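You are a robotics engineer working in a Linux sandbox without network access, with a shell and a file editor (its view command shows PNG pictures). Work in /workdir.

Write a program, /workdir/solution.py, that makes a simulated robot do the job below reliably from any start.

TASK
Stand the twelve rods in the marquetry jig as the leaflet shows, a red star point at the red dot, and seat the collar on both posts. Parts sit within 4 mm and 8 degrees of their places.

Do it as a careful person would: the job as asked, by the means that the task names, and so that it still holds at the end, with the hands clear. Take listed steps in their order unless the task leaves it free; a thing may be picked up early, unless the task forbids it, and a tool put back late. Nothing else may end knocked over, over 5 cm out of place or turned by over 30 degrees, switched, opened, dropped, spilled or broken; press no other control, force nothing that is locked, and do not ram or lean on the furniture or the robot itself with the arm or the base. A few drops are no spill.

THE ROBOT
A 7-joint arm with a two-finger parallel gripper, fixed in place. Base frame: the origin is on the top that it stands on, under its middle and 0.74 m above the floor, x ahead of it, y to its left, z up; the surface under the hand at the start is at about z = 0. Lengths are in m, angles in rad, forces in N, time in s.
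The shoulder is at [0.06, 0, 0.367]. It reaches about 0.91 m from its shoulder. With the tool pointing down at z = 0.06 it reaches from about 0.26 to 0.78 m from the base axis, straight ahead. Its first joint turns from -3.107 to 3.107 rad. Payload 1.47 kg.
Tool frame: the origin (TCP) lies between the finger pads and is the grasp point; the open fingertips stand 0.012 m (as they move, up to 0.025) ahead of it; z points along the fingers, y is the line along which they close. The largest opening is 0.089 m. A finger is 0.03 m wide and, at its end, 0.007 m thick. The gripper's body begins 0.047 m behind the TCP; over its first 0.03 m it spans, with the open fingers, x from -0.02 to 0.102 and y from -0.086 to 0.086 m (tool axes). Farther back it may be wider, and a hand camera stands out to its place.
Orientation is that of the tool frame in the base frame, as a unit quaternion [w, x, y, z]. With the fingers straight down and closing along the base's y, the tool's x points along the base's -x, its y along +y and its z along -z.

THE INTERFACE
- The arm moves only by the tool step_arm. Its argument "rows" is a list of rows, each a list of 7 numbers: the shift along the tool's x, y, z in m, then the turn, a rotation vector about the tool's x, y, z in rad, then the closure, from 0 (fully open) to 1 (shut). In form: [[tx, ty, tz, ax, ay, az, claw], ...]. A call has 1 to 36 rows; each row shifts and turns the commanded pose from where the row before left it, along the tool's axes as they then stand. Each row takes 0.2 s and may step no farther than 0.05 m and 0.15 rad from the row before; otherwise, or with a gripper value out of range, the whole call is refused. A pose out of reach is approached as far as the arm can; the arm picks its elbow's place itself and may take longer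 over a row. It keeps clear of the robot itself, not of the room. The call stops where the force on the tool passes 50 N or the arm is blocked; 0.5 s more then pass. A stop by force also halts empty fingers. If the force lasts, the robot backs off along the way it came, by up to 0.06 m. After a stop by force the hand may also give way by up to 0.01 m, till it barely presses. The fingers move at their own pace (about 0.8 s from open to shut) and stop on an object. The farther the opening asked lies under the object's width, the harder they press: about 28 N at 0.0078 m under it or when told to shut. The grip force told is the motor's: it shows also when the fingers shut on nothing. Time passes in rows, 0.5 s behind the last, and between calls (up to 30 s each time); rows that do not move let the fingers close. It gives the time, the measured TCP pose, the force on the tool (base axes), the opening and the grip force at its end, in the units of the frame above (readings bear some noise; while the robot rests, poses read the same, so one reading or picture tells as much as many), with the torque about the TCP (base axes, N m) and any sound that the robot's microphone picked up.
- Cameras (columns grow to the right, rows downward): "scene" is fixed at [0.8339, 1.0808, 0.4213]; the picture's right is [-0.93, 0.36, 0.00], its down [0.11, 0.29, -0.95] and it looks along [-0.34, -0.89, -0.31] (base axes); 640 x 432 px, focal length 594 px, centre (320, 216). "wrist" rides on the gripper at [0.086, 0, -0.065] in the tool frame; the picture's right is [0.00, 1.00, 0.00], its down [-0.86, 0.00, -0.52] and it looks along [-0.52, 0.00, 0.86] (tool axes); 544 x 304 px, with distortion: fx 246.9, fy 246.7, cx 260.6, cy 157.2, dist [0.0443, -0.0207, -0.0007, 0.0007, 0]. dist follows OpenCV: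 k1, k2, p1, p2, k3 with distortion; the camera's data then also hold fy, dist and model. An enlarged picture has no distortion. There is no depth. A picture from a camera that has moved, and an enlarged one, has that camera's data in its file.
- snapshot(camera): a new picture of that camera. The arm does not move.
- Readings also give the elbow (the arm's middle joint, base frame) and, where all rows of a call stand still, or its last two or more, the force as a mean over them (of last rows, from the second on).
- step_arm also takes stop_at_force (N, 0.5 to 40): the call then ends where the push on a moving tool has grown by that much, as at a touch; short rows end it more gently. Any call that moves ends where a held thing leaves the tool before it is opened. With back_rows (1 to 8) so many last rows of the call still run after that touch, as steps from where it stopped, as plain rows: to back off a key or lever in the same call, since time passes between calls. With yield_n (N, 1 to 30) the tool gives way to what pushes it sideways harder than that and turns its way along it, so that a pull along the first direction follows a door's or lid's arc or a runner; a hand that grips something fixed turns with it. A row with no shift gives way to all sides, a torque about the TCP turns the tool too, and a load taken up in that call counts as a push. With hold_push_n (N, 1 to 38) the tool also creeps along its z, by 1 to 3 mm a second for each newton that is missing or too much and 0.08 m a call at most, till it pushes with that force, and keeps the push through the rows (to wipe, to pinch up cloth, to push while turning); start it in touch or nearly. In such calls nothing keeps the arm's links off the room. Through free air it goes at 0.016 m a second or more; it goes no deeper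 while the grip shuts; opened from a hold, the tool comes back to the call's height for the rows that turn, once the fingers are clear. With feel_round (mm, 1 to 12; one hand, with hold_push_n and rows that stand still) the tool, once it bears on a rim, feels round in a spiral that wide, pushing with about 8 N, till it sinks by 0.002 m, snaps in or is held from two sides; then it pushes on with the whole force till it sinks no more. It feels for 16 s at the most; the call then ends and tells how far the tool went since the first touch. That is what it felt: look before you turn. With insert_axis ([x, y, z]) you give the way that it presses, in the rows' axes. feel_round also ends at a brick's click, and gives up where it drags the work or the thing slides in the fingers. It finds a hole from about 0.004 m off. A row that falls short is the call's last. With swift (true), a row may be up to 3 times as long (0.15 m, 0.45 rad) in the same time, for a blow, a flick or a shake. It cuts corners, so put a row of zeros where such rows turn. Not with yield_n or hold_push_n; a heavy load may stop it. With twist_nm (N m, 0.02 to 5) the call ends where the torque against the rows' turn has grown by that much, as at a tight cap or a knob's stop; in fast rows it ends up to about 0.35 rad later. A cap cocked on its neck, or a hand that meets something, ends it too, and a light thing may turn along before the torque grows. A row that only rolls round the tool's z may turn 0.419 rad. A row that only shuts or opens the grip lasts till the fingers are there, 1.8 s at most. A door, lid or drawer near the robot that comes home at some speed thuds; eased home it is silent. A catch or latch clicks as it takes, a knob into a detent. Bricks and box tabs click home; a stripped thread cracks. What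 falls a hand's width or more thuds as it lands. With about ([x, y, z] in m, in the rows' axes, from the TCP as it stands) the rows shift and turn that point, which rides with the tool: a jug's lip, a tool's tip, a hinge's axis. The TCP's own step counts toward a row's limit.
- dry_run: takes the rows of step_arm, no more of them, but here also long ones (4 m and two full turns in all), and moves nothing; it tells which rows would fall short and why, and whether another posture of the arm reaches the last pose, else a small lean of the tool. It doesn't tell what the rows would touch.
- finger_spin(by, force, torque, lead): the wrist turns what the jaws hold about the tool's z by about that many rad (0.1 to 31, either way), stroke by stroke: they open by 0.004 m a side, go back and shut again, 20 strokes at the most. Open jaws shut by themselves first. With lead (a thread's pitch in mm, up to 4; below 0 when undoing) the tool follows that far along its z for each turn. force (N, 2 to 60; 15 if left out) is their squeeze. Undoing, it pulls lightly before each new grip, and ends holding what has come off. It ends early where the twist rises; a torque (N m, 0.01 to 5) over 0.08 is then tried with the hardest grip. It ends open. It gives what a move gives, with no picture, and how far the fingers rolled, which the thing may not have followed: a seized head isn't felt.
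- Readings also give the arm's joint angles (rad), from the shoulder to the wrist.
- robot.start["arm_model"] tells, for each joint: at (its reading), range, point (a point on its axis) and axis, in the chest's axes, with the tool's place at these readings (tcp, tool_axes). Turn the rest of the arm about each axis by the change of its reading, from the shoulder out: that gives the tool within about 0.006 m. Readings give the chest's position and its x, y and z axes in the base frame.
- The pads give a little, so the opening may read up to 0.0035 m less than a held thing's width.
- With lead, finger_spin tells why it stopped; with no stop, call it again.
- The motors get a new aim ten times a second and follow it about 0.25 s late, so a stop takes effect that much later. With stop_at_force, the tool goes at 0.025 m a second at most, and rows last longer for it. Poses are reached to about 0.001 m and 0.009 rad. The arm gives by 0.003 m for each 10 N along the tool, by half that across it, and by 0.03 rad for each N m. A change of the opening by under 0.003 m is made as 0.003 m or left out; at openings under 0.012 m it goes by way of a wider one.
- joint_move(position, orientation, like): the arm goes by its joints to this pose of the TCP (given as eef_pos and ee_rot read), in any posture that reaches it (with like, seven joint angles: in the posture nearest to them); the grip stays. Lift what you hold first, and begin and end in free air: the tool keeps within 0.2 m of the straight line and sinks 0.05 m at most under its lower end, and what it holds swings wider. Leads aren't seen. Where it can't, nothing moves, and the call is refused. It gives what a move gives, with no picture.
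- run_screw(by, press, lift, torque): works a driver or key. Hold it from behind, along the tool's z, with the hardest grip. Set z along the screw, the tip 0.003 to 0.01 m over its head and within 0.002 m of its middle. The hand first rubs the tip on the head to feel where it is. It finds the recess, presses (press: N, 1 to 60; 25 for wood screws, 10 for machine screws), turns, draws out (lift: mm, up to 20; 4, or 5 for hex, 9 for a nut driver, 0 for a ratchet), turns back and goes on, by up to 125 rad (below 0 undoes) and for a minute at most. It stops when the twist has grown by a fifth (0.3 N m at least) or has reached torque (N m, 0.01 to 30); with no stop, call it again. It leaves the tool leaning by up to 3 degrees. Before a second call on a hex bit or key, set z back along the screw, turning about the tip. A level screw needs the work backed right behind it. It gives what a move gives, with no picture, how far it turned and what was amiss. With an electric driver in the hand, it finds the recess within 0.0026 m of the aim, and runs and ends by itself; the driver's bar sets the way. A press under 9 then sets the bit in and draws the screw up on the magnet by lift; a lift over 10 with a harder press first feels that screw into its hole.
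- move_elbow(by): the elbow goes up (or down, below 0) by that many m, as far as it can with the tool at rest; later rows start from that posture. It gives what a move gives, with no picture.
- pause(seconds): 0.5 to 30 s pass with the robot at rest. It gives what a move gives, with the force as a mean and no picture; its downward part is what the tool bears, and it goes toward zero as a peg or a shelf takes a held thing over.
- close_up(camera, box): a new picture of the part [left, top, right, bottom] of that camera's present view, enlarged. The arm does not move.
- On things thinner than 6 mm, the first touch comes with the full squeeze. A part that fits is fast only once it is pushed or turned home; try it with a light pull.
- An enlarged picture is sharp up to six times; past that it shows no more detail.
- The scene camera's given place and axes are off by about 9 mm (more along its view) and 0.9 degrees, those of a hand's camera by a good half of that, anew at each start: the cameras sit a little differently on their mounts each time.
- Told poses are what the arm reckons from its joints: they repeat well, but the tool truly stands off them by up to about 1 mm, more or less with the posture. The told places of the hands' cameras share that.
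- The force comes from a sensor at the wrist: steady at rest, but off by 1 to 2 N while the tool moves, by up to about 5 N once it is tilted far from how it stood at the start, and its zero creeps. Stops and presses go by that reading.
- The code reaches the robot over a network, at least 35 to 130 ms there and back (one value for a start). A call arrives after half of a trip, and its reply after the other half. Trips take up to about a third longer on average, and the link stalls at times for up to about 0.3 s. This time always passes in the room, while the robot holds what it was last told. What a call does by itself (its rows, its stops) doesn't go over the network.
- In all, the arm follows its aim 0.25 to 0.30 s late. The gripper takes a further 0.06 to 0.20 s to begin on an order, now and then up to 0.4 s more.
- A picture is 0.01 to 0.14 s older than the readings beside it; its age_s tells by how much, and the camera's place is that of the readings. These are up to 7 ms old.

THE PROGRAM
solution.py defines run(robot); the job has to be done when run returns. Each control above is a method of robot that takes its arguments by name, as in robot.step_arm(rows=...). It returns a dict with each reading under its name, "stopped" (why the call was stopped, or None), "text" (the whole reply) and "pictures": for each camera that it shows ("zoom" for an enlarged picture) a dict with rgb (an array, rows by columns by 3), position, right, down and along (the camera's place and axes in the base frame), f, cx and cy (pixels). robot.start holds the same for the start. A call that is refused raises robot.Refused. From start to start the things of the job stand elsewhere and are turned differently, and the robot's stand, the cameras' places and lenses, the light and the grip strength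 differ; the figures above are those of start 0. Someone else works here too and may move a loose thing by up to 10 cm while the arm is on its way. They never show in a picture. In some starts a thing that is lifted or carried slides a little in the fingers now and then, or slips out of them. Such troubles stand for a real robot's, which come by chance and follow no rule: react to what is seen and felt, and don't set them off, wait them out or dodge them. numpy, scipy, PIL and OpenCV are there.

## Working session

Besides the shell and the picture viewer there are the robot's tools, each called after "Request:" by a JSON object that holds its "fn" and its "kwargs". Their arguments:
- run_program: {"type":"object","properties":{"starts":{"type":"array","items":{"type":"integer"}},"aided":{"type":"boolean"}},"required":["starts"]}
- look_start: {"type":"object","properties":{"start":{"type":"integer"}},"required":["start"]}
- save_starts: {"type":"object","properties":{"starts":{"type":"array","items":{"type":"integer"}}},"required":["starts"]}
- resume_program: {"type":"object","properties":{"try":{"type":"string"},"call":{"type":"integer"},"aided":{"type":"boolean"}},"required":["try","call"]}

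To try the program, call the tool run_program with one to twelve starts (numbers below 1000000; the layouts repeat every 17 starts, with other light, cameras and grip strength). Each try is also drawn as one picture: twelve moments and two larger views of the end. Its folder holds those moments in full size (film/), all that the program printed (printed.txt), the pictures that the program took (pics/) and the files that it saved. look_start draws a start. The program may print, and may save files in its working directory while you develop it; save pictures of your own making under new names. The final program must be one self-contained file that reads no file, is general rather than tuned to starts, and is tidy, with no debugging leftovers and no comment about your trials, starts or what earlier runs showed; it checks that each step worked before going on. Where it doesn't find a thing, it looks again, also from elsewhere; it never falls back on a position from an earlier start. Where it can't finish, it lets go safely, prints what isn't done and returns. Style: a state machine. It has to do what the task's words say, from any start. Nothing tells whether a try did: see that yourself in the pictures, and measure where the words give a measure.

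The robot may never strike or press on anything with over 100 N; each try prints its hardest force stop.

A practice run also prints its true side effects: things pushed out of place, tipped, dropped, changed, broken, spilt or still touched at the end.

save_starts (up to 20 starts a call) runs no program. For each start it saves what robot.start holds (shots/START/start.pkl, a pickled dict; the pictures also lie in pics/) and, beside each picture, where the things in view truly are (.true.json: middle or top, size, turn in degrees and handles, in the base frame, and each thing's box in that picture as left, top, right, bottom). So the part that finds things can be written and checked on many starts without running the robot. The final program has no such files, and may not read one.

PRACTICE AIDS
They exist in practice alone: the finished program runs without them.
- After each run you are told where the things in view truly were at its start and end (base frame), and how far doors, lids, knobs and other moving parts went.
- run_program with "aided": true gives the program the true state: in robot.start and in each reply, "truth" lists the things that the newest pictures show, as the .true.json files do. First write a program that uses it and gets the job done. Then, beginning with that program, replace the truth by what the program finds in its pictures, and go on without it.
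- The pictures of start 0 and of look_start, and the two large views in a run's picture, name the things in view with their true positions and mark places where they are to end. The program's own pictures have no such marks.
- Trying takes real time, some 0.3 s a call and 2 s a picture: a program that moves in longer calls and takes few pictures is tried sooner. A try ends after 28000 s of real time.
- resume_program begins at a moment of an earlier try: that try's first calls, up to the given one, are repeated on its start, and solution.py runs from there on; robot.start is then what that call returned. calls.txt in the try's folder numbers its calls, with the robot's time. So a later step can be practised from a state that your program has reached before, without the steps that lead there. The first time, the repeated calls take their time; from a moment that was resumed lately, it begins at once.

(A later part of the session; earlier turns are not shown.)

```bash
cd /workdir && cat src/70_bench.py src/55_rods.py
```

```text
# ---------------------------------------------------------------- the bench

LATTICE = 28 * MM


def rod_slot(colour, degrees):
    """Brown rods lie across the hexagon's corners; red and yellow ones are the star's points."""
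    radius, turn = (1.5 * LATTICE, 90) if colour == BROWN else (LATTICE * np.sqrt(3) / 2, 0)
    return colour, flat(*radius * heading(degrees * DEG)[:2], (degrees + turn) * DEG, JIG_FLOOR + ROD_LENGTH / 2)


# The leaflet's steps in their order. The jig's x runs through the posts and its y toward the red dot.
SLOTS = ([rod_slot(BROWN, degrees) for degrees in (300, 240, 180, 0, 60, 120)]
         + [rod_slot(RED, degrees) for degrees in (90, 210, 330)]
         + [rod_slot(YELLOW, degrees) for degrees in (30, 150, 270)]
         + [(BLACK, frame((0, 0, COLLAR_SEAT)))])
COLLAR_SLOT = len(SLOTS) - 1
PROUD, ADRIFT = 4.2 * MM, 1.3 * MM


class Bench:
    """What is known of the table and the things on it."""

    def __init__(self, kinematics, mat, jig, leaflet):
        self.kinematics, self.mat = kinematics, mat
        self.jig, self.leaflet = Part(JIG, GREY, jig), Part(LEAFLET, GREY, leaflet)
        self.stand = Part(STAND, BLACK, np.eye(4))
        self.loose, self.seated, self.adrift, self.shunned = [], {}, {}, []
        self.ever_filled, self.spots = set(), None

    def things(self, without=None):
        parts = [self.jig, self.leaflet, self.stand, *self.loose, *self.seated.values()]
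        return [part for part in parts if part is not without]

    def screens(self, without=None):
        return [part for part in self.things(without) if part is not self.jig]

    def surroundings(self, without=None):
        return Surroundings(self.kinematics, self.things(without), self.mat, self.shunned)

    def next_slot(self):
        return next((slot for slot in range(len(SLOTS)) if slot not in self.seated), None)

    def missing(self, colour):
        known = sum(part.colour == colour for part in [*self.loose, *self.seated.values()])
        return sum(wanted == colour for wanted, _ in SLOTS) - known

    def complete(self):
        return len(self.loose) + len(self.seated) == len(SLOTS)

    def home(self, slot):
        return self.jig.pose @ SLOTS[slot][1]

    def at_home(self, slot, rise=0.0):
        return Part(COLLAR if slot == COLLAR_SLOT else ROD, SLOTS[slot][0], raised(self.home(slot), rise))

    def unseat(self, part):
        """Count a part among the loose ones, if it was in the jig."""
        for slot in [slot for slot, seated in self.seated.items() if seated is part]:
            self.loose.append(self.seated.pop(slot))

    def beside_jig(self, points):
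        """How far points lie outside the jig's plate."""
        return np.max(np.abs(carry(inverse(self.jig.pose), points)[..., :2]) - PLATE.max(0) * MM, axis=-1)

    def free_places(self, part, count, away_from=None):
        """Roomy, easily reached places elsewhere on the mat, those near the part first."""
        spots = self.spots[::5, ::5].reshape(-1, 3)
        spots = spots[(inside(self.mat, spots) > 0.14) & (np.linalg.norm(spots - part.pose[:3, 3], axis=1) > 0.06)]
        points = self.surroundings(part).points
        room = cKDTree(points[:, :2]).query(spots[:, :2])[0]
        costs = (np.linalg.norm(spots - part.pose[:3, 3], axis=1)
                 + 8 * np.maximum(0, (0.1 if part.shape is ROD else 0.16) - room)
                 + 10 * np.maximum(0, np.abs(self.kinematics.radius(spots) - 0.47) - 0.1))
        if away_from is not None:
            costs += 5 * np.maximum(0, 0.3 - np.linalg.norm(spots - away_from.pose[:3, 3], axis=1))
        places = []
        for spot in spots[np.argsort(costs)]:
            if all(np.linalg.norm(spot - place) > 0.08 for place in places):
                places.append(spot)
            if len(places) == count:
                break
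        return places

    # -- keeping up with the pictures

    def map_spots(self, views):
        """Mark where rods may be: on the mat, and away from anything too big to be a rod."""
        cell = 4 * MM
        self.spots = table_grid(self.jig.pose[:2, 3], 0.7, cell)
        wooden = [view.rate({BROWN: 1, RED: 1, YELLOW: 1, GREEN: -1}) for view in views]
        wooden = np.uint8(evidence(views, wooden, self.spots + (0, 0, 0.015)) > 0.3)
        wooden = cv2.morphologyEx(wooden * (inside(self.mat, self.spots) > 0), cv2.MORPH_OPEN, disc(0.03 / cell))
        self.spots[(cv2.dilate(wooden, disc(0.06 / cell)) > 0) | (inside(self.mat, self.spots) < 0.015)
                   | (self.beside_jig(self.spots) < 5 * MM)] = np.nan

    def anchor(self, view, held=()):
        """Set a picture's pose right by the jig in it; give the correction that told poses need there."""
        spread = np.array([1.5 * MM, 1.5 * MM, 0.4 * MM, 0.002, 0.002, 0.006])
        seen, support = measure([view], JIG, self.jig.pose, spread, (3, 2, 1, 0.7), [*self.screens(), *held])
        correction = self.jig.pose @ inverse(seen) if support > 0.5 else np.eye(4)
        view.told, view.tool = correction @ view.told, correction @ view.tool
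        return correction

    def review(self, views):
        """Bring the loose parts up to date with new pictures."""
        for part in [part for part in self.loose if part.shape is ROD]:
            values = [rod_values(view, part.colour, self.screens(part)) for view in views]
            if on_mat(part) and share_seen(views, values, part.pose) > 0.7:
                guesses = nudged(part.pose, np.outer((0,) if upright(part) else (0, 1), (0, 0, 0, 0, 0, np.pi)))
                part.pose, _ = climb(outline_score(views, values), guesses,
                                     LEVEL * (3 * MM, 3 * MM, 0, 0, 0, 10 * DEG), rounds=8)
                if rod_merit(views, values, part.pose) < FAIR_MERIT:
                    self.loose.remove(part)
        for colour in (YELLOW, RED, BROWN):
            if self.missing(colour) > 0:
                self.loose += find_rods(views, colour, self.spots, self.screens())[:self.missing(colour)]
        if self.missing(BLACK) > 0:
            self.loose += find_collar(views, self.jig.pose[:2, 3])
        self.loose = [part for part in self.loose if not self.cuts_jig(part)]

    def cuts_jig(self, part):
        """Whether a part is thought to be on the mat where the jig's plate is."""
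        corners = carry(part.pose, part.shape.corners)
        return on_mat(part) and self.beside_jig(corners[corners[:, 2] < 10 * MM]).min() < -4 * MM

    def strays(self):
        return [part for part in self.loose if not on_mat(part)]

    def seek_stray(self, views, place):
        """Take note of the missing part that is best seen to lean or lie near a place; tell whether there is one."""
        fits = [find_stray_collar(views, place, self.things()) if colour == BLACK
                else find_stray_rod(views, colour, place, self.screens())
                for colour in COLOUR_NAMES if self.missing(colour) > 0]
        part, support = max(fits, key=lambda fit: fit[1], default=(None, 0))
        if support > 0.45:
            self.loose.append(part)
        return support > 0.45

    def confirm(self, views, slot):
        """The part that the pictures show in a slot, if perhaps not all the way down; or None."""
        part, screens = self.at_home(slot), self.things(self.seated.get(slot))
        heights, tilts = np.arange(21) * MM, np.arange(-8, 9, 2) * DEG if part.shape is COLLAR else 0
        guesses = variants(part.pose, part.pose, (0, 0, heights, tilts, tilts, 0)) if len(views) > 1 else part.pose[None]
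        guess = guesses[edge_scores(views, part.shape, guesses, screens).argmax()]
        spread = np.array([1.5 * MM, 1.5 * MM, 0.7 * MM, 0.5 * DEG, 0.5 * DEG, 2.5 * DEG])
        pose, support = measure(views, part.shape, guess, spread, (2.5, 1.5, 1, 0.7), screens)
        share = min(top_share(view, pose, part.colour, self.strays()) for view in views) if part.shape is ROD else 1
        self.note("confirm", slot, part, pose, support, share)
        if (support < (0.25 if part.shape is ROD else 0.48) or share < 0.7 or apart(pose, part.pose) > 4 * MM
                or np.linalg.norm(turn_of(inverse(part.pose) @ pose)) > 12 * DEG):
            return None
        rise = np.max((carry(pose, part.shape.corners) - carry(part.pose, part.shape.corners))[:, 2])
        return Part(part.shape, part.colour, pose) if rise > PROUD else part

    def watch_reds(self, view):
        """Note the red rods that stand too far inward to leave room for the rods still to come."""
        self.adrift = {}
        for slot, part in self.seated.items():
            if part.colour == RED and self.next_slot() not in (COLLAR_SLOT, None):
                pose = find_red_top(view, part, self.seated.values())
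                if (inverse(self.home(slot)) @ pose)[0, 3] < -ADRIFT:
                    self.adrift[slot] = pose

    def note(self, *things):
        pass

    def proud(self):
        """The slots whose parts have not gone all the way down."""
        return [slot for slot, part in self.seated.items() if not np.allclose(part.pose, self.home(slot))]

    def audit(self, views):
        """Bring the jig's contents up to date with pictures from several sides."""
        self.ever_filled |= set(self.seated)
        self.loose = [part for part in self.loose if on_mat(part)]
        self.seated = {slot: part for slot in self.ever_filled if (part := self.confirm(views, slot))}
        for part in self.loose[::-1]:
            if self.missing(part.colour) < 0:
                self.loose.remove(part)
        while True:
            for slot, (colour, _) in enumerate(SLOTS):
                if slot not in self.seated and self.missing(colour) > 0 and (part := self.confirm(views, slot)):
                    self.seated[slot] = part
            if not self.seek_stray(views, self.jig.pose[:2, 3]):
                break

# ---------------------------------------------------------------- finding the parts

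@dataclass(eq=False)
class Part:
    shape: Shape
    colour: int
    pose: np.ndarray


ROD_CORNERS = prism(np.array([[23.3, 0], [0, 13.6], [-23.3, 0], [0, -13.6]]), -24.4, 24.4)
ROD_RIBS = np.array([(a, b) for k in range(4) for a, b in ((k, (k + 1) % 4), (4 + k, 4 + (k + 1) % 4), (k, 4 + k))])
ROD_TOP, ROD_RIM = patch(RHOMBUS, 23.8), patch(1.35 * RHOMBUS, 23.8, RHOMBUS)
COLLAR_CORE = level(np.vstack([hexagon(53.5), circle(0, 0, 53.5)[1::2], oblong(-93, 93, -6, 6), oblong(-73, 73, -6, 6)]), 6.5)
UPRIGHT = frame((0, 0, ROD_LENGTH / 2))
LYING = frame((0, 0, ROD_WIDTH / 2), (0, np.pi / 2, 0)) @ flat(0, 0, 120 * DEG)
STANDING, RECLINING, LEVEL_WAY = UPRIGHT @ ROD_TURNS[::2], LYING @ ROD_TURNS, [np.eye(4)]
LEVEL = np.array([1, 1, 0, 0, 0, 1])
FAIR_MERIT = 0.35


def upright(part):
    return tilt_of(part.pose) < 5 * DEG


def on_mat(part):
    """Whether a part stands or lies flat on the mat."""
    heights = np.sort(carry(part.pose, part.shape.corners)[:, 2])
    return heights[len(heights) // 4] < 2 * MM


class Outline:
    """Sums of a picture's values over a rod's outline, as areas at the rod's distance."""

    def __init__(self, view, values):
        self.view = view
        self.running = np.pad(np.cumsum(np.nan_to_num(values), axis=1), ((0, 0), (1, 0)))

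    def sums(self, poses, size=1.0, bands=14):
        pixels = self.view.project(carry(poses, ROD_CORNERS * size))
        start, end = pixels[:, None, ROD_RIBS[:, 0]], pixels[:, None, ROD_RIBS[:, 1]]
        top, height = pixels[..., 1].min(1), np.ptp(pixels[..., 1], axis=1)
        rows = top[:, None] + height[:, None] * (np.arange(bands) + 0.5) / bands
        share = (rows[..., None] - start[..., 1]) / (end[..., 1] - start[..., 1] + 1e-9)
        columns, crossed = start[..., 0] + share * (end[..., 0] - start[..., 0]), np.abs(share - 0.5) <= 0.5
        ends = [np.where(crossed, columns, 1e6).min(2), np.where(crossed, columns, -1e6).max(2)]
        left, right = (map_coordinates(self.running, [rows, np.clip(edge + 0.5, 0, self.view.size[0])], order=1)
                       for edge in ends)
        depth = carry(inverse(self.view.pose), poses[:, :3, 3])[:, 2]
        return (right - left).mean(1) * height * (depth / self.view.focal) ** 2


def climb(score, poses, spread, rounds=14):
    """Improve each of the poses by random steps that get ever smaller; give the best one and its score."""
    random = np.random.default_rng(0)
    for done in np.linspace(0, 1, rounds):
        steps = random.standard_normal((len(poses), max(20, 120 // len(poses)), 6)) * spread * 0.04 ** done
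        steps[:, 0] = 0
        trials = nudged(poses[:, None], steps)
        scores = score(trials.reshape(-1, 4, 4)).reshape(len(poses), -1)
        order = np.argsort(-scores.max(1))[:len(poses) if done < 0.25 else max(1, int(0.75 * len(poses)))]
        poses = trials[order, scores.argmax(1)[order]]
    return poses[0], scores.max()


def rod_values(view, colour, others):
    """What each pixel says for a rod of that colour being there, the other things being accounted for."""
    values = view.rate({colour: 1, GREEN: -1}, rest=-0.25)
    for part in others:
        values[view.cover(part.shape, part.pose, 1 * MM + part.shape.margin / 2) & (view.labels != GREEN)] = np.nan
    return values


def outline_score(views, values):
    outlines = [Outline(view, image) for view, image in zip(views, values)]
    return lambda poses: sum(outline.sums(poses) for outline in outlines)


def rod_merit(views, values, pose):
    """About 1 where a rod stands out in the pictures at that pose, and 0 or less where it does not."""
    merits, green, area = [], 0, 1e-9
    for view, image in zip(views, values):
        own, whole = Outline(view, image > 0), Outline(view, np.isfinite(image))
        (filled,), (seen,) = own.sums(pose[None]), whole.sums(pose[None])
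        around = (own.sums(pose[None], 1.5)[0] - filled) / max(whole.sums(pose[None], 1.5)[0] - seen, 1e-9)
        merits.append(filled / max(seen, 8e-4) - around)
        green, area = green + Outline(view, image == -1).sums(pose[None])[0], area + seen
    return max(merits) - 2 * green / area


def share_seen(views, values, pose):
    """The largest share of a rod's outline that any of the pictures shows."""
    shares = [0]
    for view, image in zip(views, values):
        if view.holds(view.project(carry(pose, ROD_CORNERS))).all():
            seen, whole = (Outline(view, mask).sums(pose[None])[0] for mask in (np.isfinite(image), np.ones_like(image)))
            shares.append(seen / whole)
    return max(shares)


def find_rods(views, colour, spots, others):
    """The rods of one colour that stand or lie at the spots (a grid, NaN where ruled out), the best seen first."""
    found, open_spots = [], np.isfinite(spots[..., 2])
    spots = np.nan_to_num(spots)
    values = [rod_values(view, colour, others) for view in views]
    for _ in range(24):
        plan = sum(evidence(views, values, spots + (0, 0, z)) for z in (6 * MM, 18 * MM)) / 2
        plan = cv2.blur(plan, (3, 3)) * open_spots
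        if plan.max() < 0.35:
            break
        seed = spots.reshape(-1, 3)[plan.argmax()]
        open_spots = open_spots & (np.linalg.norm(spots - seed, axis=-1) > 15 * MM)
        near = [k for k, view in enumerate(views) if view.holds(view.project(seed[None]), -40)[0]] or [0]
        near_views, near_values = [views[k] for k in near], [values[k] for k in near]
        score = outline_score(near_views, near_values)
        fits = [climb(score, np.array([flat(*seed[:2], yaw * DEG) @ stance for yaw in range(0, turn, 30)]),
                      LEVEL * (12 * MM, 12 * MM, 0, 0, 0, 20 * DEG)) for stance, turn in ((UPRIGHT, 180), (LYING, 360))]
        pose = fits[int(fits[1][1] > 1.04 * fits[0][1])][0]
        merit = rod_merit(near_views, near_values, pose)
        if merit > FAIR_MERIT and share_seen(near_views, near_values, pose) > 0.6:
            found.append((merit, Part(ROD, colour, pose)))
            values = [rod_values(view, colour, others + [rod for _, rod in found]) for view in views]
    return [rod for _, rod in sorted(found, key=lambda entry: -entry[0])]


def find_stray_rod(views, colour, middle, others):
    """A rod that leans or lies on something near a place, and its support; the pictures are from several sides."""
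    values = [rod_values(view, colour, others) for view in views]
    for view, image in zip(views, values):
        alike = [view.cover(part.shape, part.pose, 2 * MM) for part in others if part.colour in (colour, GREY)]
        image[(view.labels == colour) & ~np.any(alike, axis=0)] = 1
    spots = np.array([table_grid(middle, 0.16, 5 * MM, z) for z in np.arange(10, 90, 5) * MM])
    plan = uniform_filter(evidence(views, values, spots), 3)
    if plan.max() < 0.3:
        return None, 0
    score, fits = outline_score(views, values), []
    starts = frame(spots.reshape(-1, 3)[plan.argmax()], Rotation.random(96, random_state=0).as_rotvec())
    for group in starts.reshape(12, -1, 4, 4):
        pose, _ = climb(score, group, np.repeat([8 * MM, 25 * DEG], 3), rounds=20)
        fits.append(measure(views, ROD, pose, np.repeat([1.5 * MM, 4 * DEG], 3), (2.5, 1.5, 1, 0.7), others))
    pose, support = max(fits, key=lambda fit: fit[1] * score(fit[0][None])[0])
    return Part(ROD, colour, pose), support * (rod_merit(views, values, pose) > FAIR_MERIT)


def top_share(view, pose, colour, screens):
    """The share of an upright rod's top that has the colour, of what the picture shows of it."""
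    points = carry(pose, ROD_TOP * (0.7, 0.7, 1))
    labels = view.sample(view.labels, points, UNSEEN)
    for part in screens:
        labels[view.sample(view.cover(part.shape, part.pose, 1 * MM), points, False)] = UNSEEN
    return (np.sum(labels == colour) + 1) / (np.sum(labels != UNSEEN) + 1)


def find_red_top(view, rod, others):
    """The pose of a red rod that stands among others, from its top face."""
    excess = cv2.GaussianBlur(view.rgb[..., 0] - 1.3 * view.rgb[..., 1], (0, 0), 0.8)
    full = np.median(view.sample(excess, carry(rod.pose, ROD_TOP), 0))
    red = np.clip(3 * excess / max(full, 1) - 1, 0, 1)
    sides = np.any([view.cover(ROD, part.pose) for part in [rod, *others] if part.colour == RED], axis=0)
    rim = ROD_RIM[~view.sample(sides, carry(rod.pose, ROD_RIM), True)]
    return climb(lambda poses: view.sample(red, carry(poses, ROD_TOP), 0).sum(1) - view.sample(red, carry(poses, rim), 0).sum(1),
                 rod.pose[None], LEVEL * (3 * MM, 3 * MM, 0, 0, 0, 3 * DEG))[0]


def find_collar(views, middle):
    """The collar in a list, if it lies on the mat in view."""
    pose, score = search_table(views, COLLAR_MARKS, middle, 0.65, 4 * MM, np.arange(0, 180, 5) * DEG)
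    if score < 0.5:
        return []
    pose, _ = search_table(views, COLLAR_MARKS, pose[:2, 3], 0.008, 1 * MM, yaw_of(pose) + np.arange(-5, 6) * DEG)
    return [Part(COLLAR, BLACK, pose)]


def find_stray_collar(views, middle, others):
    """The collar as it leans or lies on something near a place, and its support; the pictures are from several sides."""
    def score(poses):
        return sum(view.sample(image, carry(poses, COLLAR_CORE), 0).mean(1) for view, image in zip(views, images))

    images = []
    for view in views:
        values = view.rate({BLACK: 1, GREY: 1, GREEN: -1}, rest=-0.5)
        values[np.any([view.cover(part.shape, part.pose, 2 * MM) for part in others], axis=0) & (view.labels == GREY)] = 0
        images.append(cv2.GaussianBlur(np.nan_to_num(values), (0, 0), 4 * MM * view.focal / view.pose[2, 3]))
    fits, random = [], np.random.default_rng(0)
    for _ in range(6):
        x, y, z, roll, pitch, yaw = random.uniform(-1, 1, (6, 20000))
        starts = (frame(np.c_[middle[0] + 0.15 * x, middle[1] + 0.15 * y, 0.035 * (1 + z)], np.c_[roll, pitch, 0 * yaw] * 0.8)
                  @ frame(turn=np.outer(yaw, UP * np.pi / 2)))
        pose, _ = climb(score, starts[np.argsort(-score(starts))[:10]], np.repeat([12 * MM, 10 * DEG], 3), rounds=30)
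        fits.append(measure(views, COLLAR, pose, np.repeat([3 * MM, 3 * DEG], 3), (4, 2.5, 1.5, 1, 0.7), others))
    pose, support = max(fits, key=lambda fit: fit[1] * score(fit[0][None])[0])
    return Part(COLLAR, BLACK, pose), support * (score(pose[None])[0] > 0.3)
```

```bash
cd /workdir && cat src/10_base.py src/20_shapes.py src/40_views.py
```

```text
"""Assemble the marquetry block: twelve rhombic rods into the jig, then the collar.

The hand camera is calibrated on the jig, every part is found by fitting its known
shape to the pictures, and a state machine picks, places and checks one part at a time.
"""
from dataclasses import dataclass
from functools import cached_property
from itertools import islice, product

import cv2
import numpy as np
from scipy.ndimage import map_coordinates, uniform_filter
from scipy.spatial import ConvexHull, cKDTree
from scipy.spatial.distance import cdist
from scipy.spatial.transform import Rotation

MM = 1e-3
DEG = np.pi / 180
UP = np.array([0, 0, 1.0])


class Trouble(Exception):
    """A step did not go as planned."""


# ---------------------------------------------------------------- frames

def frame(position=(0, 0, 0), turn=(0, 0, 0)):
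    """A 4x4 pose from a position and a rotation vector; stacks of them give a stack of poses."""
    position, turn = np.broadcast_arrays(np.array(position, float), np.array(turn, float))
    pose = np.tile(np.eye(4), (*turn.shape[:-1], 1, 1))
    pose[..., :3, :3] = Rotation.from_rotvec(turn.reshape(-1, 3).copy()).as_matrix().reshape(*turn.shape, 3)
    pose[..., :3, 3] = position
    return pose


def flat(x, y, yaw=0.0, z=0.0):
    return frame((x, y, z), (0, 0, yaw))


def raised(pose, by):
    return frame(np.multiply.outer(by, UP)) @ pose


def inverse(pose):
    return np.linalg.inv(pose)


def nudged(pose, change):
    """The pose shifted and turned about its own origin, both in its parent's axes."""
    result = frame(turn=change[..., 3:]) @ pose
    result[..., :3, 3] = pose[..., :3, 3] + change[..., :3]
    return result


def variants(pose, axes, steps):
    """The pose shifted and turned along the axes by every combination of six lists of steps."""
    changes = np.array(list(product(*map(np.atleast_1d, steps))), float)
    return axes @ frame(changes[:, :3], changes[:, 3:]) @ inverse(axes) @ pose


def carry(pose, points):
    """Points of a frame in its parent's axes; a stack of poses gives a stack of point sets."""
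    return points @ np.swapaxes(pose[..., :3, :3], -1, -2) + pose[..., None, :3, 3]


def turn_of(pose):
    return Rotation.from_matrix(pose[..., :3, :3]).as_rotvec()


def yaw_of(pose):
    return np.arctan2(pose[1, 0], pose[0, 0])


def tilt_of(pose):
    """The angle between the frame's z and the vertical, whichever way up it is."""
    return np.arccos(min(1.0, abs(pose[2, 2])))


def wrap(angle, period=2 * np.pi):
    return (angle + period / 2) % period - period / 2


def heading(angle):
    return np.array([np.cos(angle), np.sin(angle), 0.0])


def apart(a, b):
    """The level distance between two poses."""
    return np.linalg.norm(a[:2, 3] - b[:2, 3])


def blend(a, b, share):
    """The pose that lies a share of the straight way from a to b."""
    pose = a @ frame(turn=share * turn_of(inverse(a) @ b))
    pose[:3, 3] = a[:3, 3] + share * (b[:3, 3] - a[:3, 3])
    return pose


def hand_down(position, yaw, pitch=0.0):
    """A tool pose with the fingers down and the camera toward yaw; pitch swings the fingers that way."""
    return frame(position, (0, 0, yaw)) @ frame(turn=(np.pi, 0, 0)) @ frame(turn=(0, pitch, 0))

# ---------------------------------------------------------------- shapes

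class Shape:
    """A body made of convex blocks, with points on the edges that show in a picture."""

    def __init__(self, blocks, lines=(), spacing=4 * MM, margin=0.0):
        self.blocks = [np.array(block, float) for block in blocks]
        self.corners = np.vstack(self.blocks)
        self.lines = lines
        self.spacing, self.margin = spacing, margin

    @cached_property
    def planes(self):
        return [np.unique(ConvexHull(block).equations.round(6), axis=0) for block in self.blocks]

    @cached_property
    def edges(self):
        """Points along the lines, and the same points moved a little farther along them."""
        points, ahead = [], []
        for start, end in self.lines:
            length = np.linalg.norm(end - start)
            count = int(np.clip(length / self.spacing, 1, 14))
            points.append(start + np.outer((np.arange(count) + 1) / (count + 1), end - start))
            ahead.append(points[-1] + 0.1 * MM * (end - start) / length)
        return np.vstack(points), np.vstack(ahead)

    @cached_property
    def skin(self):
        """Points all over the surface."""
        points = [self.corners]
        for block in self.blocks:
            for a, b, c in block[ConvexHull(block).simplices]:
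                count = int(np.linalg.norm([b - a, c - b, a - c], axis=1).max() / self.spacing) + 1
                u, v = np.tril_indices(count + 1)
                points.append(a + np.outer(u / count, b - a) + np.outer(v / count, c - b))
        points = np.vstack(points)
        return points[np.unique(np.round(points / self.spacing), axis=0, return_index=True)[1]]

    def hides(self, points, eye, margin):
        """Which points the body, grown by the margin, hides from the eye (all in its own frame)."""
        hidden = np.zeros(len(points), bool)
        for planes in self.planes:
            room = margin - planes[:, 3] - points @ planes[:, :3].T
            rate = (eye - points) @ planes[:, :3].T + 1e-12
            enter = np.where(rate < 0, room / rate, 0).max(1)
            leave = np.where(rate > 0, room / rate, 1).min(1)
            hidden |= enter < leave
        return hidden


def level(outline, z):
    """An outline given in mm, laid at a height given in mm."""
    return np.c_[outline, np.full(len(outline), z)] * MM


def prism(outline, low, high):
    return np.vstack([level(outline, low), level(outline, high)])


def loop(outline, z):
    points = level(outline, z)
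    return list(zip(points, np.roll(points, -1, 0)))


def circle(x, y, radius, count=12):
    angles = np.arange(count) * 2 * np.pi / count
    return np.c_[x + radius * np.cos(angles), y + radius * np.sin(angles)]


def hexagon(apothem):
    return circle(0, 0, apothem / np.cos(30 * DEG), 6)


def oblong(left, right, near, far):
    return np.array([[left, near], [right, near], [right, far], [left, far]], float)


def wall(inner, outer, low, high):
    inside, outside = hexagon(inner), hexagon(outer)
    return [prism(np.array([inside[k - 1], inside[k], outside[k], outside[k - 1]]), low, high) for k in range(6)]


ROD_WIDTH, ROD_LENGTH = 23.66 * MM, 50 * MM
JIG_FLOOR, ROD_TOPS, COLLAR_SEAT = 12 * MM, 62 * MM, 38 * MM
TAB_WIDTH, TAB_PLACE, RING_WIDTH = 24 * MM, 85 * MM, 8.9 * MM
RHOMBUS = np.array([[22.9, -0.45], [22.9, 0.45], [0, 13.65], [-22.9, 0.45], [-22.9, -0.45], [0, -13.65]])
PLATE = oblong(-104.5, 104.5, -74.7, 74.7)
TABS = [oblong(64, 99.7, -12, 12), oblong(-99.7, -64, -12, 12)]
DOTS = np.array([[0, 57.2, 28.1], [0, 69.45, 12.4]])

ROD = Shape(
    [prism(RHOMBUS, -23.8, 23.8)],
    [line for z in (-23.8, 23.8) for line in loop(RHOMBUS, z) if np.linalg.norm(line[1] - line[0]) > 5 * MM]
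    + list(zip(level(RHOMBUS, -23.8), level(RHOMBUS, 23.8))),
    spacing=3 * MM)
JIG = Shape(
    [prism(PLATE, 0, 11), *wall(48.75, 63.7, 12, 26), *wall(50.4, 63.7, 26, 28)]
    + [prism(circle(x, 0, radius), 12, top) for x in (-84, 84) for radius, top in ((8, 38), (4, 55))],
    loop(PLATE, 11) + loop(hexagon(48.75), 12) + loop(hexagon(48.75), 26) + loop(hexagon(63.7), 28)
    + [line for x in (-84, 84) for line in loop(circle(x, 0, 8.25), 38)]
    + [line for x in (-91.8, 91.8) for y in (-62, 62) for line in loop(circle(x, y, 3.2, 8), 12.3)]
    + [line for x, y, z in DOTS for line in loop(circle(x, y, 5.05), z)])
COLLAR = Shape(
    wall(49, 57.9, 3, 13) + wall(52, 57.9, 0, 3) + [prism(tab, 0, 12.5) for tab in TABS],
    loop(hexagon(49), 13) + loop(hexagon(49), 3) + loop(hexagon(57.9), 13) + loop(hexagon(57.9), 0)
    + [line for tab in TABS for z in (0, 12.5) for line in loop(tab, z)])
LEAFLET = Shape(
    [np.array([[x, y, z] for x in (-0.21, 0.21) for y, z in ((-0.096, 0), (0.096, 0), (0.052, 0.265))])],
    spacing=12 * MM, margin=10 * MM)
STAND = Shape(
    [prism(oblong(-138, 138, -135, 215), 70, 100), prism(circle(0, 0, 128), 0, 70),
     prism(circle(-100, 170, 28), 100, 900), prism(circle(60, 0, 68), 100, 400)],
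    spacing=12 * MM, margin=6 * MM)

ROD_TURNS = frame(turn=np.pi * np.array([[0, 0, 0], [0, 0, 1], [1, 0, 0], [0, 1, 0]]))
COLLAR_TURNS = ROD_TURNS[:2]


def tip_ahead(gap):
    """How far the fingertips stand ahead of the TCP."""
    return np.interp(gap / MM, [0, 24, 31, 44, 62, 89], [24.4, 25.2, 25.2, 23.8, 20.8, 12.5]) * MM


def hand_boxes(gap):
    """The hand's half on the tool's +y side, as boxes (x, x, y, y, z, z in mm)."""
    pad, tip = gap / 2 / MM, tip_ahead(gap) / MM
    return np.array([
        [-15, 15, pad, pad + 7, tip - 11, tip],
        [-15, 15, pad, pad + 14, tip - 45, tip - 11],
        [-18, 18, pad, pad + 32, tip - 60, tip - 40],
        [-20, 20, 0, min(pad + 50, 87), -95, tip - 58],
        [-38, 38, 0, 52, -170, -47],
        [0, 108, 0, 48, -90, -47],
        [-57, 0, 0, 35, -127, -80]])


def fingers(gap):
    """The part of the hand that its camera sees."""
    pad, tip = gap / 2 / MM, tip_ahead(gap) / MM
    return Shape([np.vstack([level(oblong(-15, 15, side * pad, side * (pad + thickness)), tip - back)
                             for thickness, back in ((8, 0), (15, 11), (20, 55))]) for side in (-1, 1)])


# ---------------------------------------------------------------- pictures

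GREEN, GREY, BLACK, BROWN, RED, YELLOW, UNSEEN = range(7)
COLOUR_NAMES = {BROWN: "brown rod", RED: "red rod", YELLOW: "yellow rod", BLACK: "collar"}

# Log red/green, log blue/green and weighted log brightness, each less that of the mat.
SWATCHES = [
    (GREEN, (0.00, 0.00, 0.00)), (GREEN, (-0.05, -0.02, -0.12)),
    (GREY, (0.18, 0.16, 0.05)), (GREY, (0.16, 0.16, -0.05)),
    (BLACK, (0.10, 0.21, -0.16)), (BLACK, (0.03, 0.12, -0.28)),
    (BROWN, (0.40, 0.04, -0.04)), (BROWN, (0.34, -0.08, -0.19)), (BROWN, (0.42, -0.18, -0.22)),
    (RED, (0.85, 0.00, -0.03)), (RED, (0.85, -0.17, -0.19)),
    (YELLOW, (0.30, -0.40, 0.08)), (YELLOW, (0.30, -0.68, -0.05))]
BRIGHTNESS_WEIGHT = 0.15


class Camera:
    """The hand camera, with what is known of its mount and of the light."""

    def __init__(self, arm):
        self.arm = arm
        self.mount = np.eye(4)
        self.mat = None

    def told_pose(self, picture):
        axes = np.array([picture["right"], picture["down"], picture["along"]]).T
        return frame(picture["position"], Rotation.from_matrix(axes).as_rotvec())

    @cached_property
    def on_tool(self):
        start = self.arm.robot.start
        return inverse(tool_pose(start)) @ self.told_pose(start["pictures"]["wrist"])

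    def look(self, points=None):
        """A picture of the whole view, or enlarged to the part that holds the points."""
        lens = self.arm.robot.start["pictures"]["wrist"]
        size = np.array(lens["rgb"].shape[1::-1])
        middle, share = size / 2, 1.0
        if points is not None:
            local = carry(inverse(self.arm.pose @ self.on_tool @ self.mount), points)
            pixels = lens["f"] * local[:, :2] / np.maximum(local[:, 2:], 0.02) + (lens["cx"], lens["cy"])
            low, high = np.clip([pixels.min(0) - 8, pixels.max(0) + 8], 0, size)
            share = np.clip(np.max((high - low) / size), 0.2, 1)
            middle = np.clip((low + high) / 2, share * size / 2, size - share * size / 2)
        box = np.r_[middle - share * size / 2, middle + share * size / 2].round().astype(int)
        picture = self.arm.robot.close_up(camera="wrist", box=box.tolist())["pictures"]["zoom"]
        return View(self, picture, self.arm.pose, self.arm.gap)

    def learn_light(self, views):
        """Take the colour of the mat from the table under the hand."""
        spots = np.c_[np.mgrid[-0.2:0.2:40j, -0.2:0.2:40j].reshape(2, -1).T + views[0].tool[:2, 3], np.zeros(1600)]
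        tints = np.vstack([view.sample(view.tints, spots, np.nan) for view in views])
        self.mat = np.nanmedian(tints[tints[:, 0] < np.nanpercentile(tints[:, 0], 50)], axis=0)
        self.mat = np.median(tints[np.linalg.norm(tints - self.mat, axis=1) < 0.15], axis=0)


class View:
    """One picture of the hand camera."""

    def __init__(self, camera, picture, tool, gap):
        self.camera, self.tool, self.fingers = camera, tool, fingers(gap)
        self.rgb = picture["rgb"].astype(np.float32)
        self.told = camera.told_pose(picture)
        self.focal = picture["f"]
        self.centre = np.array([picture["cx"], picture["cy"]]) - 0.5
        self.size = np.array(self.rgb.shape[1::-1])

    @property
    def pose(self):
        return self.told @ self.camera.mount

    def project(self, points, pose=None):
        local = carry(inverse(self.pose if pose is None else pose), points)
        return self.focal * local[..., :2] / np.maximum(local[..., 2:], 1 * MM) + self.centre

    def holds(self, pixels, border=0):
        return np.all((pixels >= border) & (pixels <= self.size - 1 - border), axis=-1)

    def sample(self, image, points, outside):
        pixels = self.project(points)
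        seen = self.holds(pixels)
        values = np.full(points.shape[:-1] + image.shape[2:], outside, image.dtype)
        columns, rows = pixels[seen].round().astype(int).T
        values[seen] = image[rows, columns]
        return values

    def cover(self, shape, pose, grow=0.0):
        """The pixels that a body covers, widened by a length at the body's distance."""
        mask = np.zeros(self.rgb.shape[:2], np.uint8)
        for block in shape.blocks:
            points = carry(pose, block)
            depth = carry(inverse(self.pose), points)[:, 2]
            if depth.max() > 0.02:
                outline = cv2.convexHull(np.clip(self.project(points), -2e4, 2e4).round().astype(np.int32))
                cv2.fillConvexPoly(mask, outline, 1)
                cv2.polylines(mask, [outline], True, 1, 1 + int(2 * grow * self.focal / np.abs(depth).mean()))
        return mask > 0

    @cached_property
    def tints(self):
        red, green, blue = cv2.GaussianBlur(np.log(self.rgb + 4), (0, 0), 0.8).transpose(2, 0, 1)
        return np.dstack([red - green, blue - green, BRIGHTNESS_WEIGHT * green])

    @cached_property
    def labels(self):
        distances = [np.square(self.tints - self.camera.mat - swatch).sum(2) for _, swatch in SWATCHES]
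        labels = np.array([label for label, _ in SWATCHES], np.uint8)[np.argmin(distances, axis=0)]
        labels[self.cover(self.fingers, self.tool, 2 * MM)] = UNSEEN
        return labels

    def rate(self, worths, rest=0.0):
        """A picture that gives each label its worth."""
        return np.array([worths.get(label, rest) for label in range(UNSEEN)] + [np.nan], np.float32)[self.labels]

    @cached_property
    def smooth(self):
        return cv2.GaussianBlur(np.sqrt(self.rgb), (0, 0), 0.7)
```

```bash
cd /workdir && cat src/50_finders.py; cat dev/ta.py dev/t8.py dev/t7.py dev/ed.py
```

```text
# ---------------------------------------------------------------- finding things

def table_grid(middle, reach, cell, z=0.0):
    steps = np.arange(-round(reach / cell), round(reach / cell) + 1) * cell
    x, y = np.meshgrid(middle[0] + steps, middle[1] + steps)
    return np.dstack([x, y, np.full(x.shape, z)])


def disc(radius):
    return cv2.getStructuringElement(cv2.MORPH_ELLIPSE, (2 * int(radius) + 1,) * 2)


def evidence(views, images, points):
    """The mean of what the pictures hold at the points; 0 where none of them sees a point."""
    values = np.array([view.sample(image, points, np.nan) for view, image in zip(views, images)])
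    return (np.nansum(values, 0) / np.maximum(np.isfinite(values).sum(0), 1)).astype(np.float32)


def patch(outline, z, hole=None):
    """Points that fill a convex outline, less a hole in it (all given in mm)."""
    spots = table_grid((0, 0), np.abs(outline).max(), 2.0)[..., :2].reshape(-1, 2)

    def within(polygon):
        sides = ConvexHull(polygon).equations
        return np.all(spots @ sides[:, :2].T + sides[:, 2] <= 0, axis=1)

    return level(spots[within(outline) & (True if hole is None else ~within(hole))], z)


def search_table(views, marks, middle, reach, cell, yaws):
    """The level pose at which the marks (points, cue, weight) best meet the pictures, and its score."""
    half = int(max(np.linalg.norm(points[:, :2], axis=1).max() for points, _, _ in marks) / cell) + 2
    grid = table_grid(middle, reach + half * cell, cell)
    plans = [evidence(views, [cue(view) for view in views], grid + (0, 0, points[0, 2])) for points, cue, _ in marks]
    best_pose, best_score = None, -np.inf
    for yaw in yaws:
        score = 0
        for plan, (points, _, weight) in zip(plans, marks):
            kernel = np.zeros((2 * half + 1, 2 * half + 1), np.float32)
            columns, rows = (carry(flat(0, 0, yaw), points)[:, :2] / cell).round().astype(int).T + half
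            np.add.at(kernel, (rows, columns), weight / len(points))
            score = score + cv2.matchTemplate(plan, kernel, cv2.TM_CCORR)
        row, column = np.unravel_index(score.argmax(), score.shape)
        if score[row, column] > best_score:
            best_pose, best_score = flat(*grid[row + half, column + half, :2], yaw), score[row, column]
    return best_pose, best_score


def is_mat(view):
    return view.rate({GREEN: 1}, rest=-1)


def is_grey(view):
    return view.rate({GREY: 1, GREEN: -1})


def is_dark(view):
    """How far each pixel is darker than what lies around it."""
    light = view.tints[..., 2] / BRIGHTNESS_WEIGHT
    width = 2 * int(0.02 * view.focal / view.pose[2, 3]) + 1
    around = cv2.morphologyEx(light, cv2.MORPH_CLOSE, np.ones((width, width), np.uint8))
    return np.minimum((around - light) / 0.7, 1) * view.rate({GREEN: 1, BLACK: 1, GREY: 1})


def leaflet_marks():
    marks = [(patch(oblong(-210, 210, -136, -99), 0), is_mat, 0.25)]
    for z in (15, 55, 95):
        y = -96 + z * 148 / 265
        marks.append((patch(oblong(-210, 210, y - 6, y + 6), z), is_grey, 0.2))
    beside = [patch(oblong(x, x + 50, -94, -62), 30) for x in (-262, 212)]
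    return marks + [(np.vstack(beside), is_mat, 0.15)]


JIG_MARKS = [(patch(PLATE, 12), is_grey, 0.5), (patch(PLATE + 20 * np.sign(PLATE), 8, PLATE), is_mat, 0.5)]
COLLAR_MARKS = [
    (np.vstack([patch(hexagon(57.9), 8, hexagon(49))] + [patch(tab, 8) for tab in TABS]), is_dark, 0.8),
    (patch(hexagon(75), 8, hexagon(65)), is_dark, -0.4),
    (patch(hexagon(42), 0), is_mat, 0.2)]
LEAFLET_MARKS = leaflet_marks()


def find_mat(views, jig):
    """The four sides of the mat, which lies square to the jig: each an outward normal and an offset."""
    grid = table_grid(jig[:2, 3], 0.9, 0.01)
    green = np.uint8(evidence(views, [is_mat(view) for view in views], grid) > 0)
    _, regions, sizes, _ = cv2.connectedComponentsWithStats(cv2.morphologyEx(green, cv2.MORPH_OPEN, np.ones((5, 5))))
    points = grid[regions == 1 + sizes[1:, cv2.CC_STAT_AREA].argmax()][:, :2]
    normals = np.array([heading(yaw_of(jig) + quarter * np.pi / 2)[:2] for quarter in range(4)])
    return np.c_[normals, -np.percentile(points @ normals.T, 99.7, axis=0)]


def inside(sides, points):
    """How far the points lie inside a convex outline."""
    return -np.max(points[..., :2] @ sides[:, :2].T + sides[:, 2], axis=-1)


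# ---------------------------------------------------------------- measuring by edges

EDGE_CONTRAST = 0.12


def visible_edges(view, shape, pose, screens):
    """Which of the shape's edge points the picture shows."""
    points = shape.edges[0]
    visible = view.holds(view.project(carry(pose, points)), 4)
    for screen, place, margin in ([(shape, pose, -0.3 * MM), (view.fingers, view.tool, 1.5 * MM)]
                                  + [(part.shape, part.pose, 0) for part in screens]):
        local = inverse(place)
        visible &= ~screen.hides(carry(local @ pose, points), (local @ view.pose)[:3, 3], margin)
    return np.flatnonzero(visible)


def edge_pixels(view, shape, pose, chosen):
    """Where the chosen edge points lie in the picture, and the directions of the edges there."""
    pixels, ahead = (view.project(carry(pose, points[chosen])) for points in shape.edges)
    return pixels, (ahead - pixels) / (np.linalg.norm(ahead - pixels, axis=-1, keepdims=True) + 1e-12)


def edge_scores(views, shape, poses, screens=()):
    """How sharp the pictures are, from 0 to 1, across the shape's edges at each of some poses that are much alike."""
    middle, total, count = poses[len(poses) // 2], np.zeros(len(poses)), 0
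    for view in views:
        chosen = visible_edges(view, shape, middle, screens)
        if len(chosen):
            pixels, along = edge_pixels(view, shape, poses, chosen)
            step = max(0.4 * MM * view.focal / np.linalg.norm(middle[:3, 3] - view.pose[:3, 3]), 1.0)
            image = cv2.GaussianBlur(view.smooth, (0, 0), 0.6 * step)
            left, right = (cv2.remap(image, np.float32(pixels + side * step * along[..., ::-1] * (1, -1)), None,
                                     cv2.INTER_LINEAR, borderMode=cv2.BORDER_REPLICATE) for side in (-1, 1))
            contrast = np.linalg.norm(left - right, axis=-1)
            total, count = total + np.sum(contrast / (contrast + 1), axis=1), count + len(chosen)
    return total / max(count, 20)


def match_edges(view, image, shape, seen_as, reach, screens):
    """For the shape's visible edge points: which they are, the nearest edges in the image, and their normals."""
    chosen = visible_edges(view, shape, view.pose @ seen_as, screens)
    pixels, along = edge_pixels(view, shape, view.pose @ seen_as, chosen)
    across = along[:, ::-1] * (1, -1)
    reach = max(reach * view.focal / seen_as[2, 3], 1.5)
    steps = np.arange(-np.ceil(reach) - 1, np.ceil(reach) + 1.1, 0.5)
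    spots = (pixels[:, None, None] + steps[:, None, None] * across[:, None, None]
             + np.arange(-2, 3)[:, None] * along[:, None, None])
    profile = np.stack([map_coordinates(layer, [spots[..., 1], spots[..., 0]], order=1, mode="nearest").mean(2)
                        for layer in np.atleast_3d(image).transpose(2, 0, 1)], -1)
    slope = np.linalg.norm(profile[:, 2:] - profile[:, :-2], axis=2)
    before, here, after, steps = slope[:, :-2], slope[:, 1:-1], slope[:, 2:], steps[2:-2]
    peaks = here * (here >= before) * (here >= after) * (here > EDGE_CONTRAST)
    best = np.arange(len(chosen)), np.argmax(np.sqrt(peaks) * np.exp(-0.5 * (steps / reach) ** 2), axis=1)
    offset = steps[best[1]] + 0.25 * (before - after)[best] / np.minimum((before - 2 * here + after)[best], -1e-6)
    return chosen, pixels + np.where(peaks[best] > 0, offset, np.nan)[:, None] * across, across


def fit_edges(views, images, shape, place, numbers, reaches, screens=()):
    """Fit numbers, each about normally distributed, so that the shape's edges meet those in the images.

    place(numbers) gives the shape's pose in each camera's frame. Returns the numbers and the
    share of the visible edge points that an edge in the image bears out.
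    """
    def misses(values):
        parts = []
        for view, seen_as, (chosen, found, across) in zip(views, place(values), matches):
            local = carry(seen_as, shape.edges[0][chosen])
            pixels = view.focal * local[:, :2] / local[:, 2:] + view.centre
            parts.append(((pixels - found) * across).sum(1) * seen_as[2, 3] / view.focal)
        return np.concatenate(parts)

    units = np.eye(len(numbers))
    for reach in np.array(reaches) * MM:
        matches = [match_edges(view, image, shape, seen_as, reach, screens)
                   for view, image, seen_as in zip(views, images, place(numbers))]
        for _ in range(5):
            miss = misses(numbers)
            found = np.isfinite(miss)
            slope = np.array([misses(numbers + 1e-3 * unit) - miss for unit in units]).T[found] / 1e-3
            weighted = slope.T * 0.25 / (max(reach / 4, 0.2 * MM) ** 2 + miss[found] ** 2)
            numbers = numbers - np.linalg.solve(weighted @ slope + units, weighted @ miss[found] + numbers)
    miss = np.nan_to_num(misses(numbers), nan=1)
    return numbers, np.sum(np.abs(miss) < 0.5 * MM) / max(len(miss), 20)


def measure(views, shape, pose, spread, reaches, screens=(), axes=np.eye(4)):
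    """Refine a pose by its edges; spread tells how far it may shift and turn along the given axes."""
    def moved(numbers):
        return axes @ nudged(inverse(axes) @ pose, numbers * spread)

    cameras = inverse(np.array([view.pose for view in views]))
    numbers, support = fit_edges(views, [view.smooth for view in views], shape,
                                 lambda values: cameras @ moved(values), np.zeros(6), reaches, screens)
    return moved(numbers), support


def calibrate(views, jig):
    """Find the jig's pose and the camera's mount from pictures taken all round; tell the support too."""
    def unpack(numbers):
        wobble = numbers[9:].reshape(-1, 6) * np.repeat([0.3 * MM, 0.7e-3], 3)
        return (jig @ flat(*numbers[:3] * (0.02, 0.02, 0.1)), frame(0.01 * numbers[3:6], 0.015 * numbers[6:9]),
                frame(wobble[:, :3], wobble[:, 3:]))

    def place(numbers):
        pose, mount, wobble = unpack(numbers)
        return inverse(cameras @ mount @ wobble) @ pose

    def plate(view):
        grey = cv2.morphologyEx(np.float32(view.labels == GREY), cv2.MORPH_CLOSE, disc(15))
        return cv2.GaussianBlur(grey, (0, 0), 1.0)

    cameras = np.array([view.told for view in views])
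    numbers, _ = fit_edges(views, [plate(view) for view in views], Shape(JIG.blocks, loop(PLATE, 11)), place,
                           np.zeros(9 + 6 * len(views)), (35, 20, 10, 5))
    numbers, support = fit_edges(views, [view.smooth for view in views], JIG, place, numbers, (3, 2, 1.2, 0.8))
    return *unpack(numbers)[:2], support


def face_the_dot(views, jig):
    """The jig's pose, turned so that its y axis points at the red dots."""
    poses = jig @ COLLAR_TURNS
    redness = [evidence(views, [view.tints[..., 0] for view in views], carry(pose, DOTS * MM)).mean() for pose in poses]
    if np.ptp(redness) < 0.2:
        raise Trouble("the red dot is not to be seen")
    return poses[np.argmax(redness)]


"""audit test over cases"""
from off import *
import _s,os
def load(f):
    g=Log.__new__(Log);g.L=pickle.load(open(f,'rb'));st=dict(g.L[0]['start']);st['pictures']={'wrist':g.L[0]['wrist']}
    g.robot=types.SimpleNamespace(start=st);g.arm=Arm(g.robot);g.cam=Camera(g.arm)
    b,m=world(g,1);b.ever_filled=g.L[1]['filled'];V=[g.view(i) for i in (1,2,3)]
    for v in V: b.anchor(v)
    return g,b,V
NAMES={BROWN:'brown',RED:'red',YELLOW:'yellow',BLACK:'collar'}
def judge(g,b):
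    T=[t for t in g.truth((1,2,3)) if any(n in t['name'] for n in NAMES.values()) and np.hypot(*(np.array(t['centre'][:2])-b.jig.pose[:2,3]))<0.17 and t['foot_top_z'][0]>-1]
    own=[(p,'seat%d'%k) for k,p in b.seated.items()]+[(p,'stray') for p in b.strays()]
    c=lambda p:carry(p.pose,np.array([[0,0,0.0065*(p.shape is COLLAR)]]))[0]
    bad=[]
    for p,w in own:
        if not any(NAMES[p.colour] in t['name'] and np.linalg.norm(c(p)-t['centre'])<(0.004 if w=='stray' else 0.008) for t in T): bad.append(f'phantom {w} {NAMES[p.colour]} {c(p)} {tilt_of(p.pose)/DEG:.0f}')
    for t in T:
        flat_=(t['centre'][2] in (0.025,) and t['tilt'] in (0,180)) or (t['centre'][2]<=0.012)
        if not flat_ and not any(NAMES[p.colour] in t['name'] and np.linalg.norm(c(p)-t['centre'])<0.008 for p,w in own): bad.append(f"missed {t['name'][:6]} {t['centre']} {t['tilt']}")
    return bad
if __name__=='__main__':
    ok=n=0
    for f in sorted(sum((glob.glob(f'cases/{p}.pkl') for p in sys.argv[1:]),[])):
        g,b,V=load(f);t=time.time();b.audit(V);bad=judge(g,b);n+=1;ok+=not bad
        if bad: print(os.path.basename(f),len(b.seated),len(b.strays()),'%.0fs'%(time.time()-t),bad[:4],len(bad),flush=True)
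    print(ok,'of',n)
from ta import *
import _s
om=_s.measure
def run_case(f,colour,keep):
    g,b,V=load(f'cases/{f}.pkl');b.loose=[p for p in b.loose if on_mat(p)]
    if not keep: b.seated={s:p for s in b.ever_filled if (p:=b.confirm(V,s))}
    print(f,'seated',sorted(b.seated),[(t['centre'],t['tilt']) for t in g.truth((1,2,3)) if NAMES[colour] in t['name'] and abs(t['centre'][2]-0.037)>0.003 and np.hypot(*(np.array(t['centre'][:2])-b.jig.pose[:2,3]))<0.12])
    def spy(v,s,p,*a,**k):
        r=om(v,s,p,*a,**k);print('   ',r[0][:3,3],'%.0f sup %.2f'%(tilt_of(r[0])/DEG,r[1]),end=';');return r
    _s.measure=spy
    p,s=find_stray_rod(V,colour,b.jig.pose[:2,3],b.screens());print('\n ->',p and p.pose[:3,3],s)
    _s.measure=om
for keep in (0,1):
    run_case('039_start32_222',YELLOW,keep);run_case('039_start32_99',RED,keep)
run_case('028_start0_106',BROWN,0)
from off import *
g=Log('039_start21')
for i in (38,54,64,75):
    b,m=world(g,i);b.spots[inside(b.mat,b.spots)<0.015]=np.nan
    if not b.strays(): print(i,'none');continue
    rod=b.strays()[0];j=Job.__new__(Job);j.bench=b;j.kinematics=b.kinematics
    S=b.surroundings(rod);skin=carry(rod.pose,ROD.skin);place=b.free_places(rod,1)[0]
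    print(i,'rod in jig',(inverse(b.jig.pose)@rod.pose)[:3,3],'place',carry(inverse(b.jig.pose),place[None]),'room',S.load_room(skin))
    if i==38:
      for a in range(0,360,20):
        way=DRAG*heading(a*DEG)
        rooms=np.array([S.load_room(skin+s*way) for s in np.arange(1,7)/6])*1e3
        mv=best_move(S,rod,touch_grip(rod),None,frame(way)[None]@rod.pose) if rooms[-1]>4 else None
        print(a,round(a-yaw_of(b.jig.pose)/DEG),rooms,'%.3f'%(way@(rod.pose[:3,3]-place)),mv and mv.effort)
    mv=j.dragging_move([rod]);print('drag',mv and mv.effort)
def sub(path, old, new):
    s=open(path).read(); assert s.count(old)==1,(path,old,s.count(old)); open(path,'w').write(s.replace(old,new))
def cut(path, a, b, new=''):
    s=open(path).read(); assert s.count(a)==1,(a,s.count(a)); i=s.index(a); k=s.index(b,i) if b else len(s); open(path,'w').write(s[:i]+new+s[k:])
BASE,SH,A,V,F,R,P,G,B,J=['/workdir/src/'+n for n in '10_base.py 20_shapes.py 30_arm.py 40_views.py 50_finders.py 55_rods.py 60_planner.py 65_grips.py 70_bench.py 80_job.py'.split()]
H='/workdir/dev/hooks.py'
```

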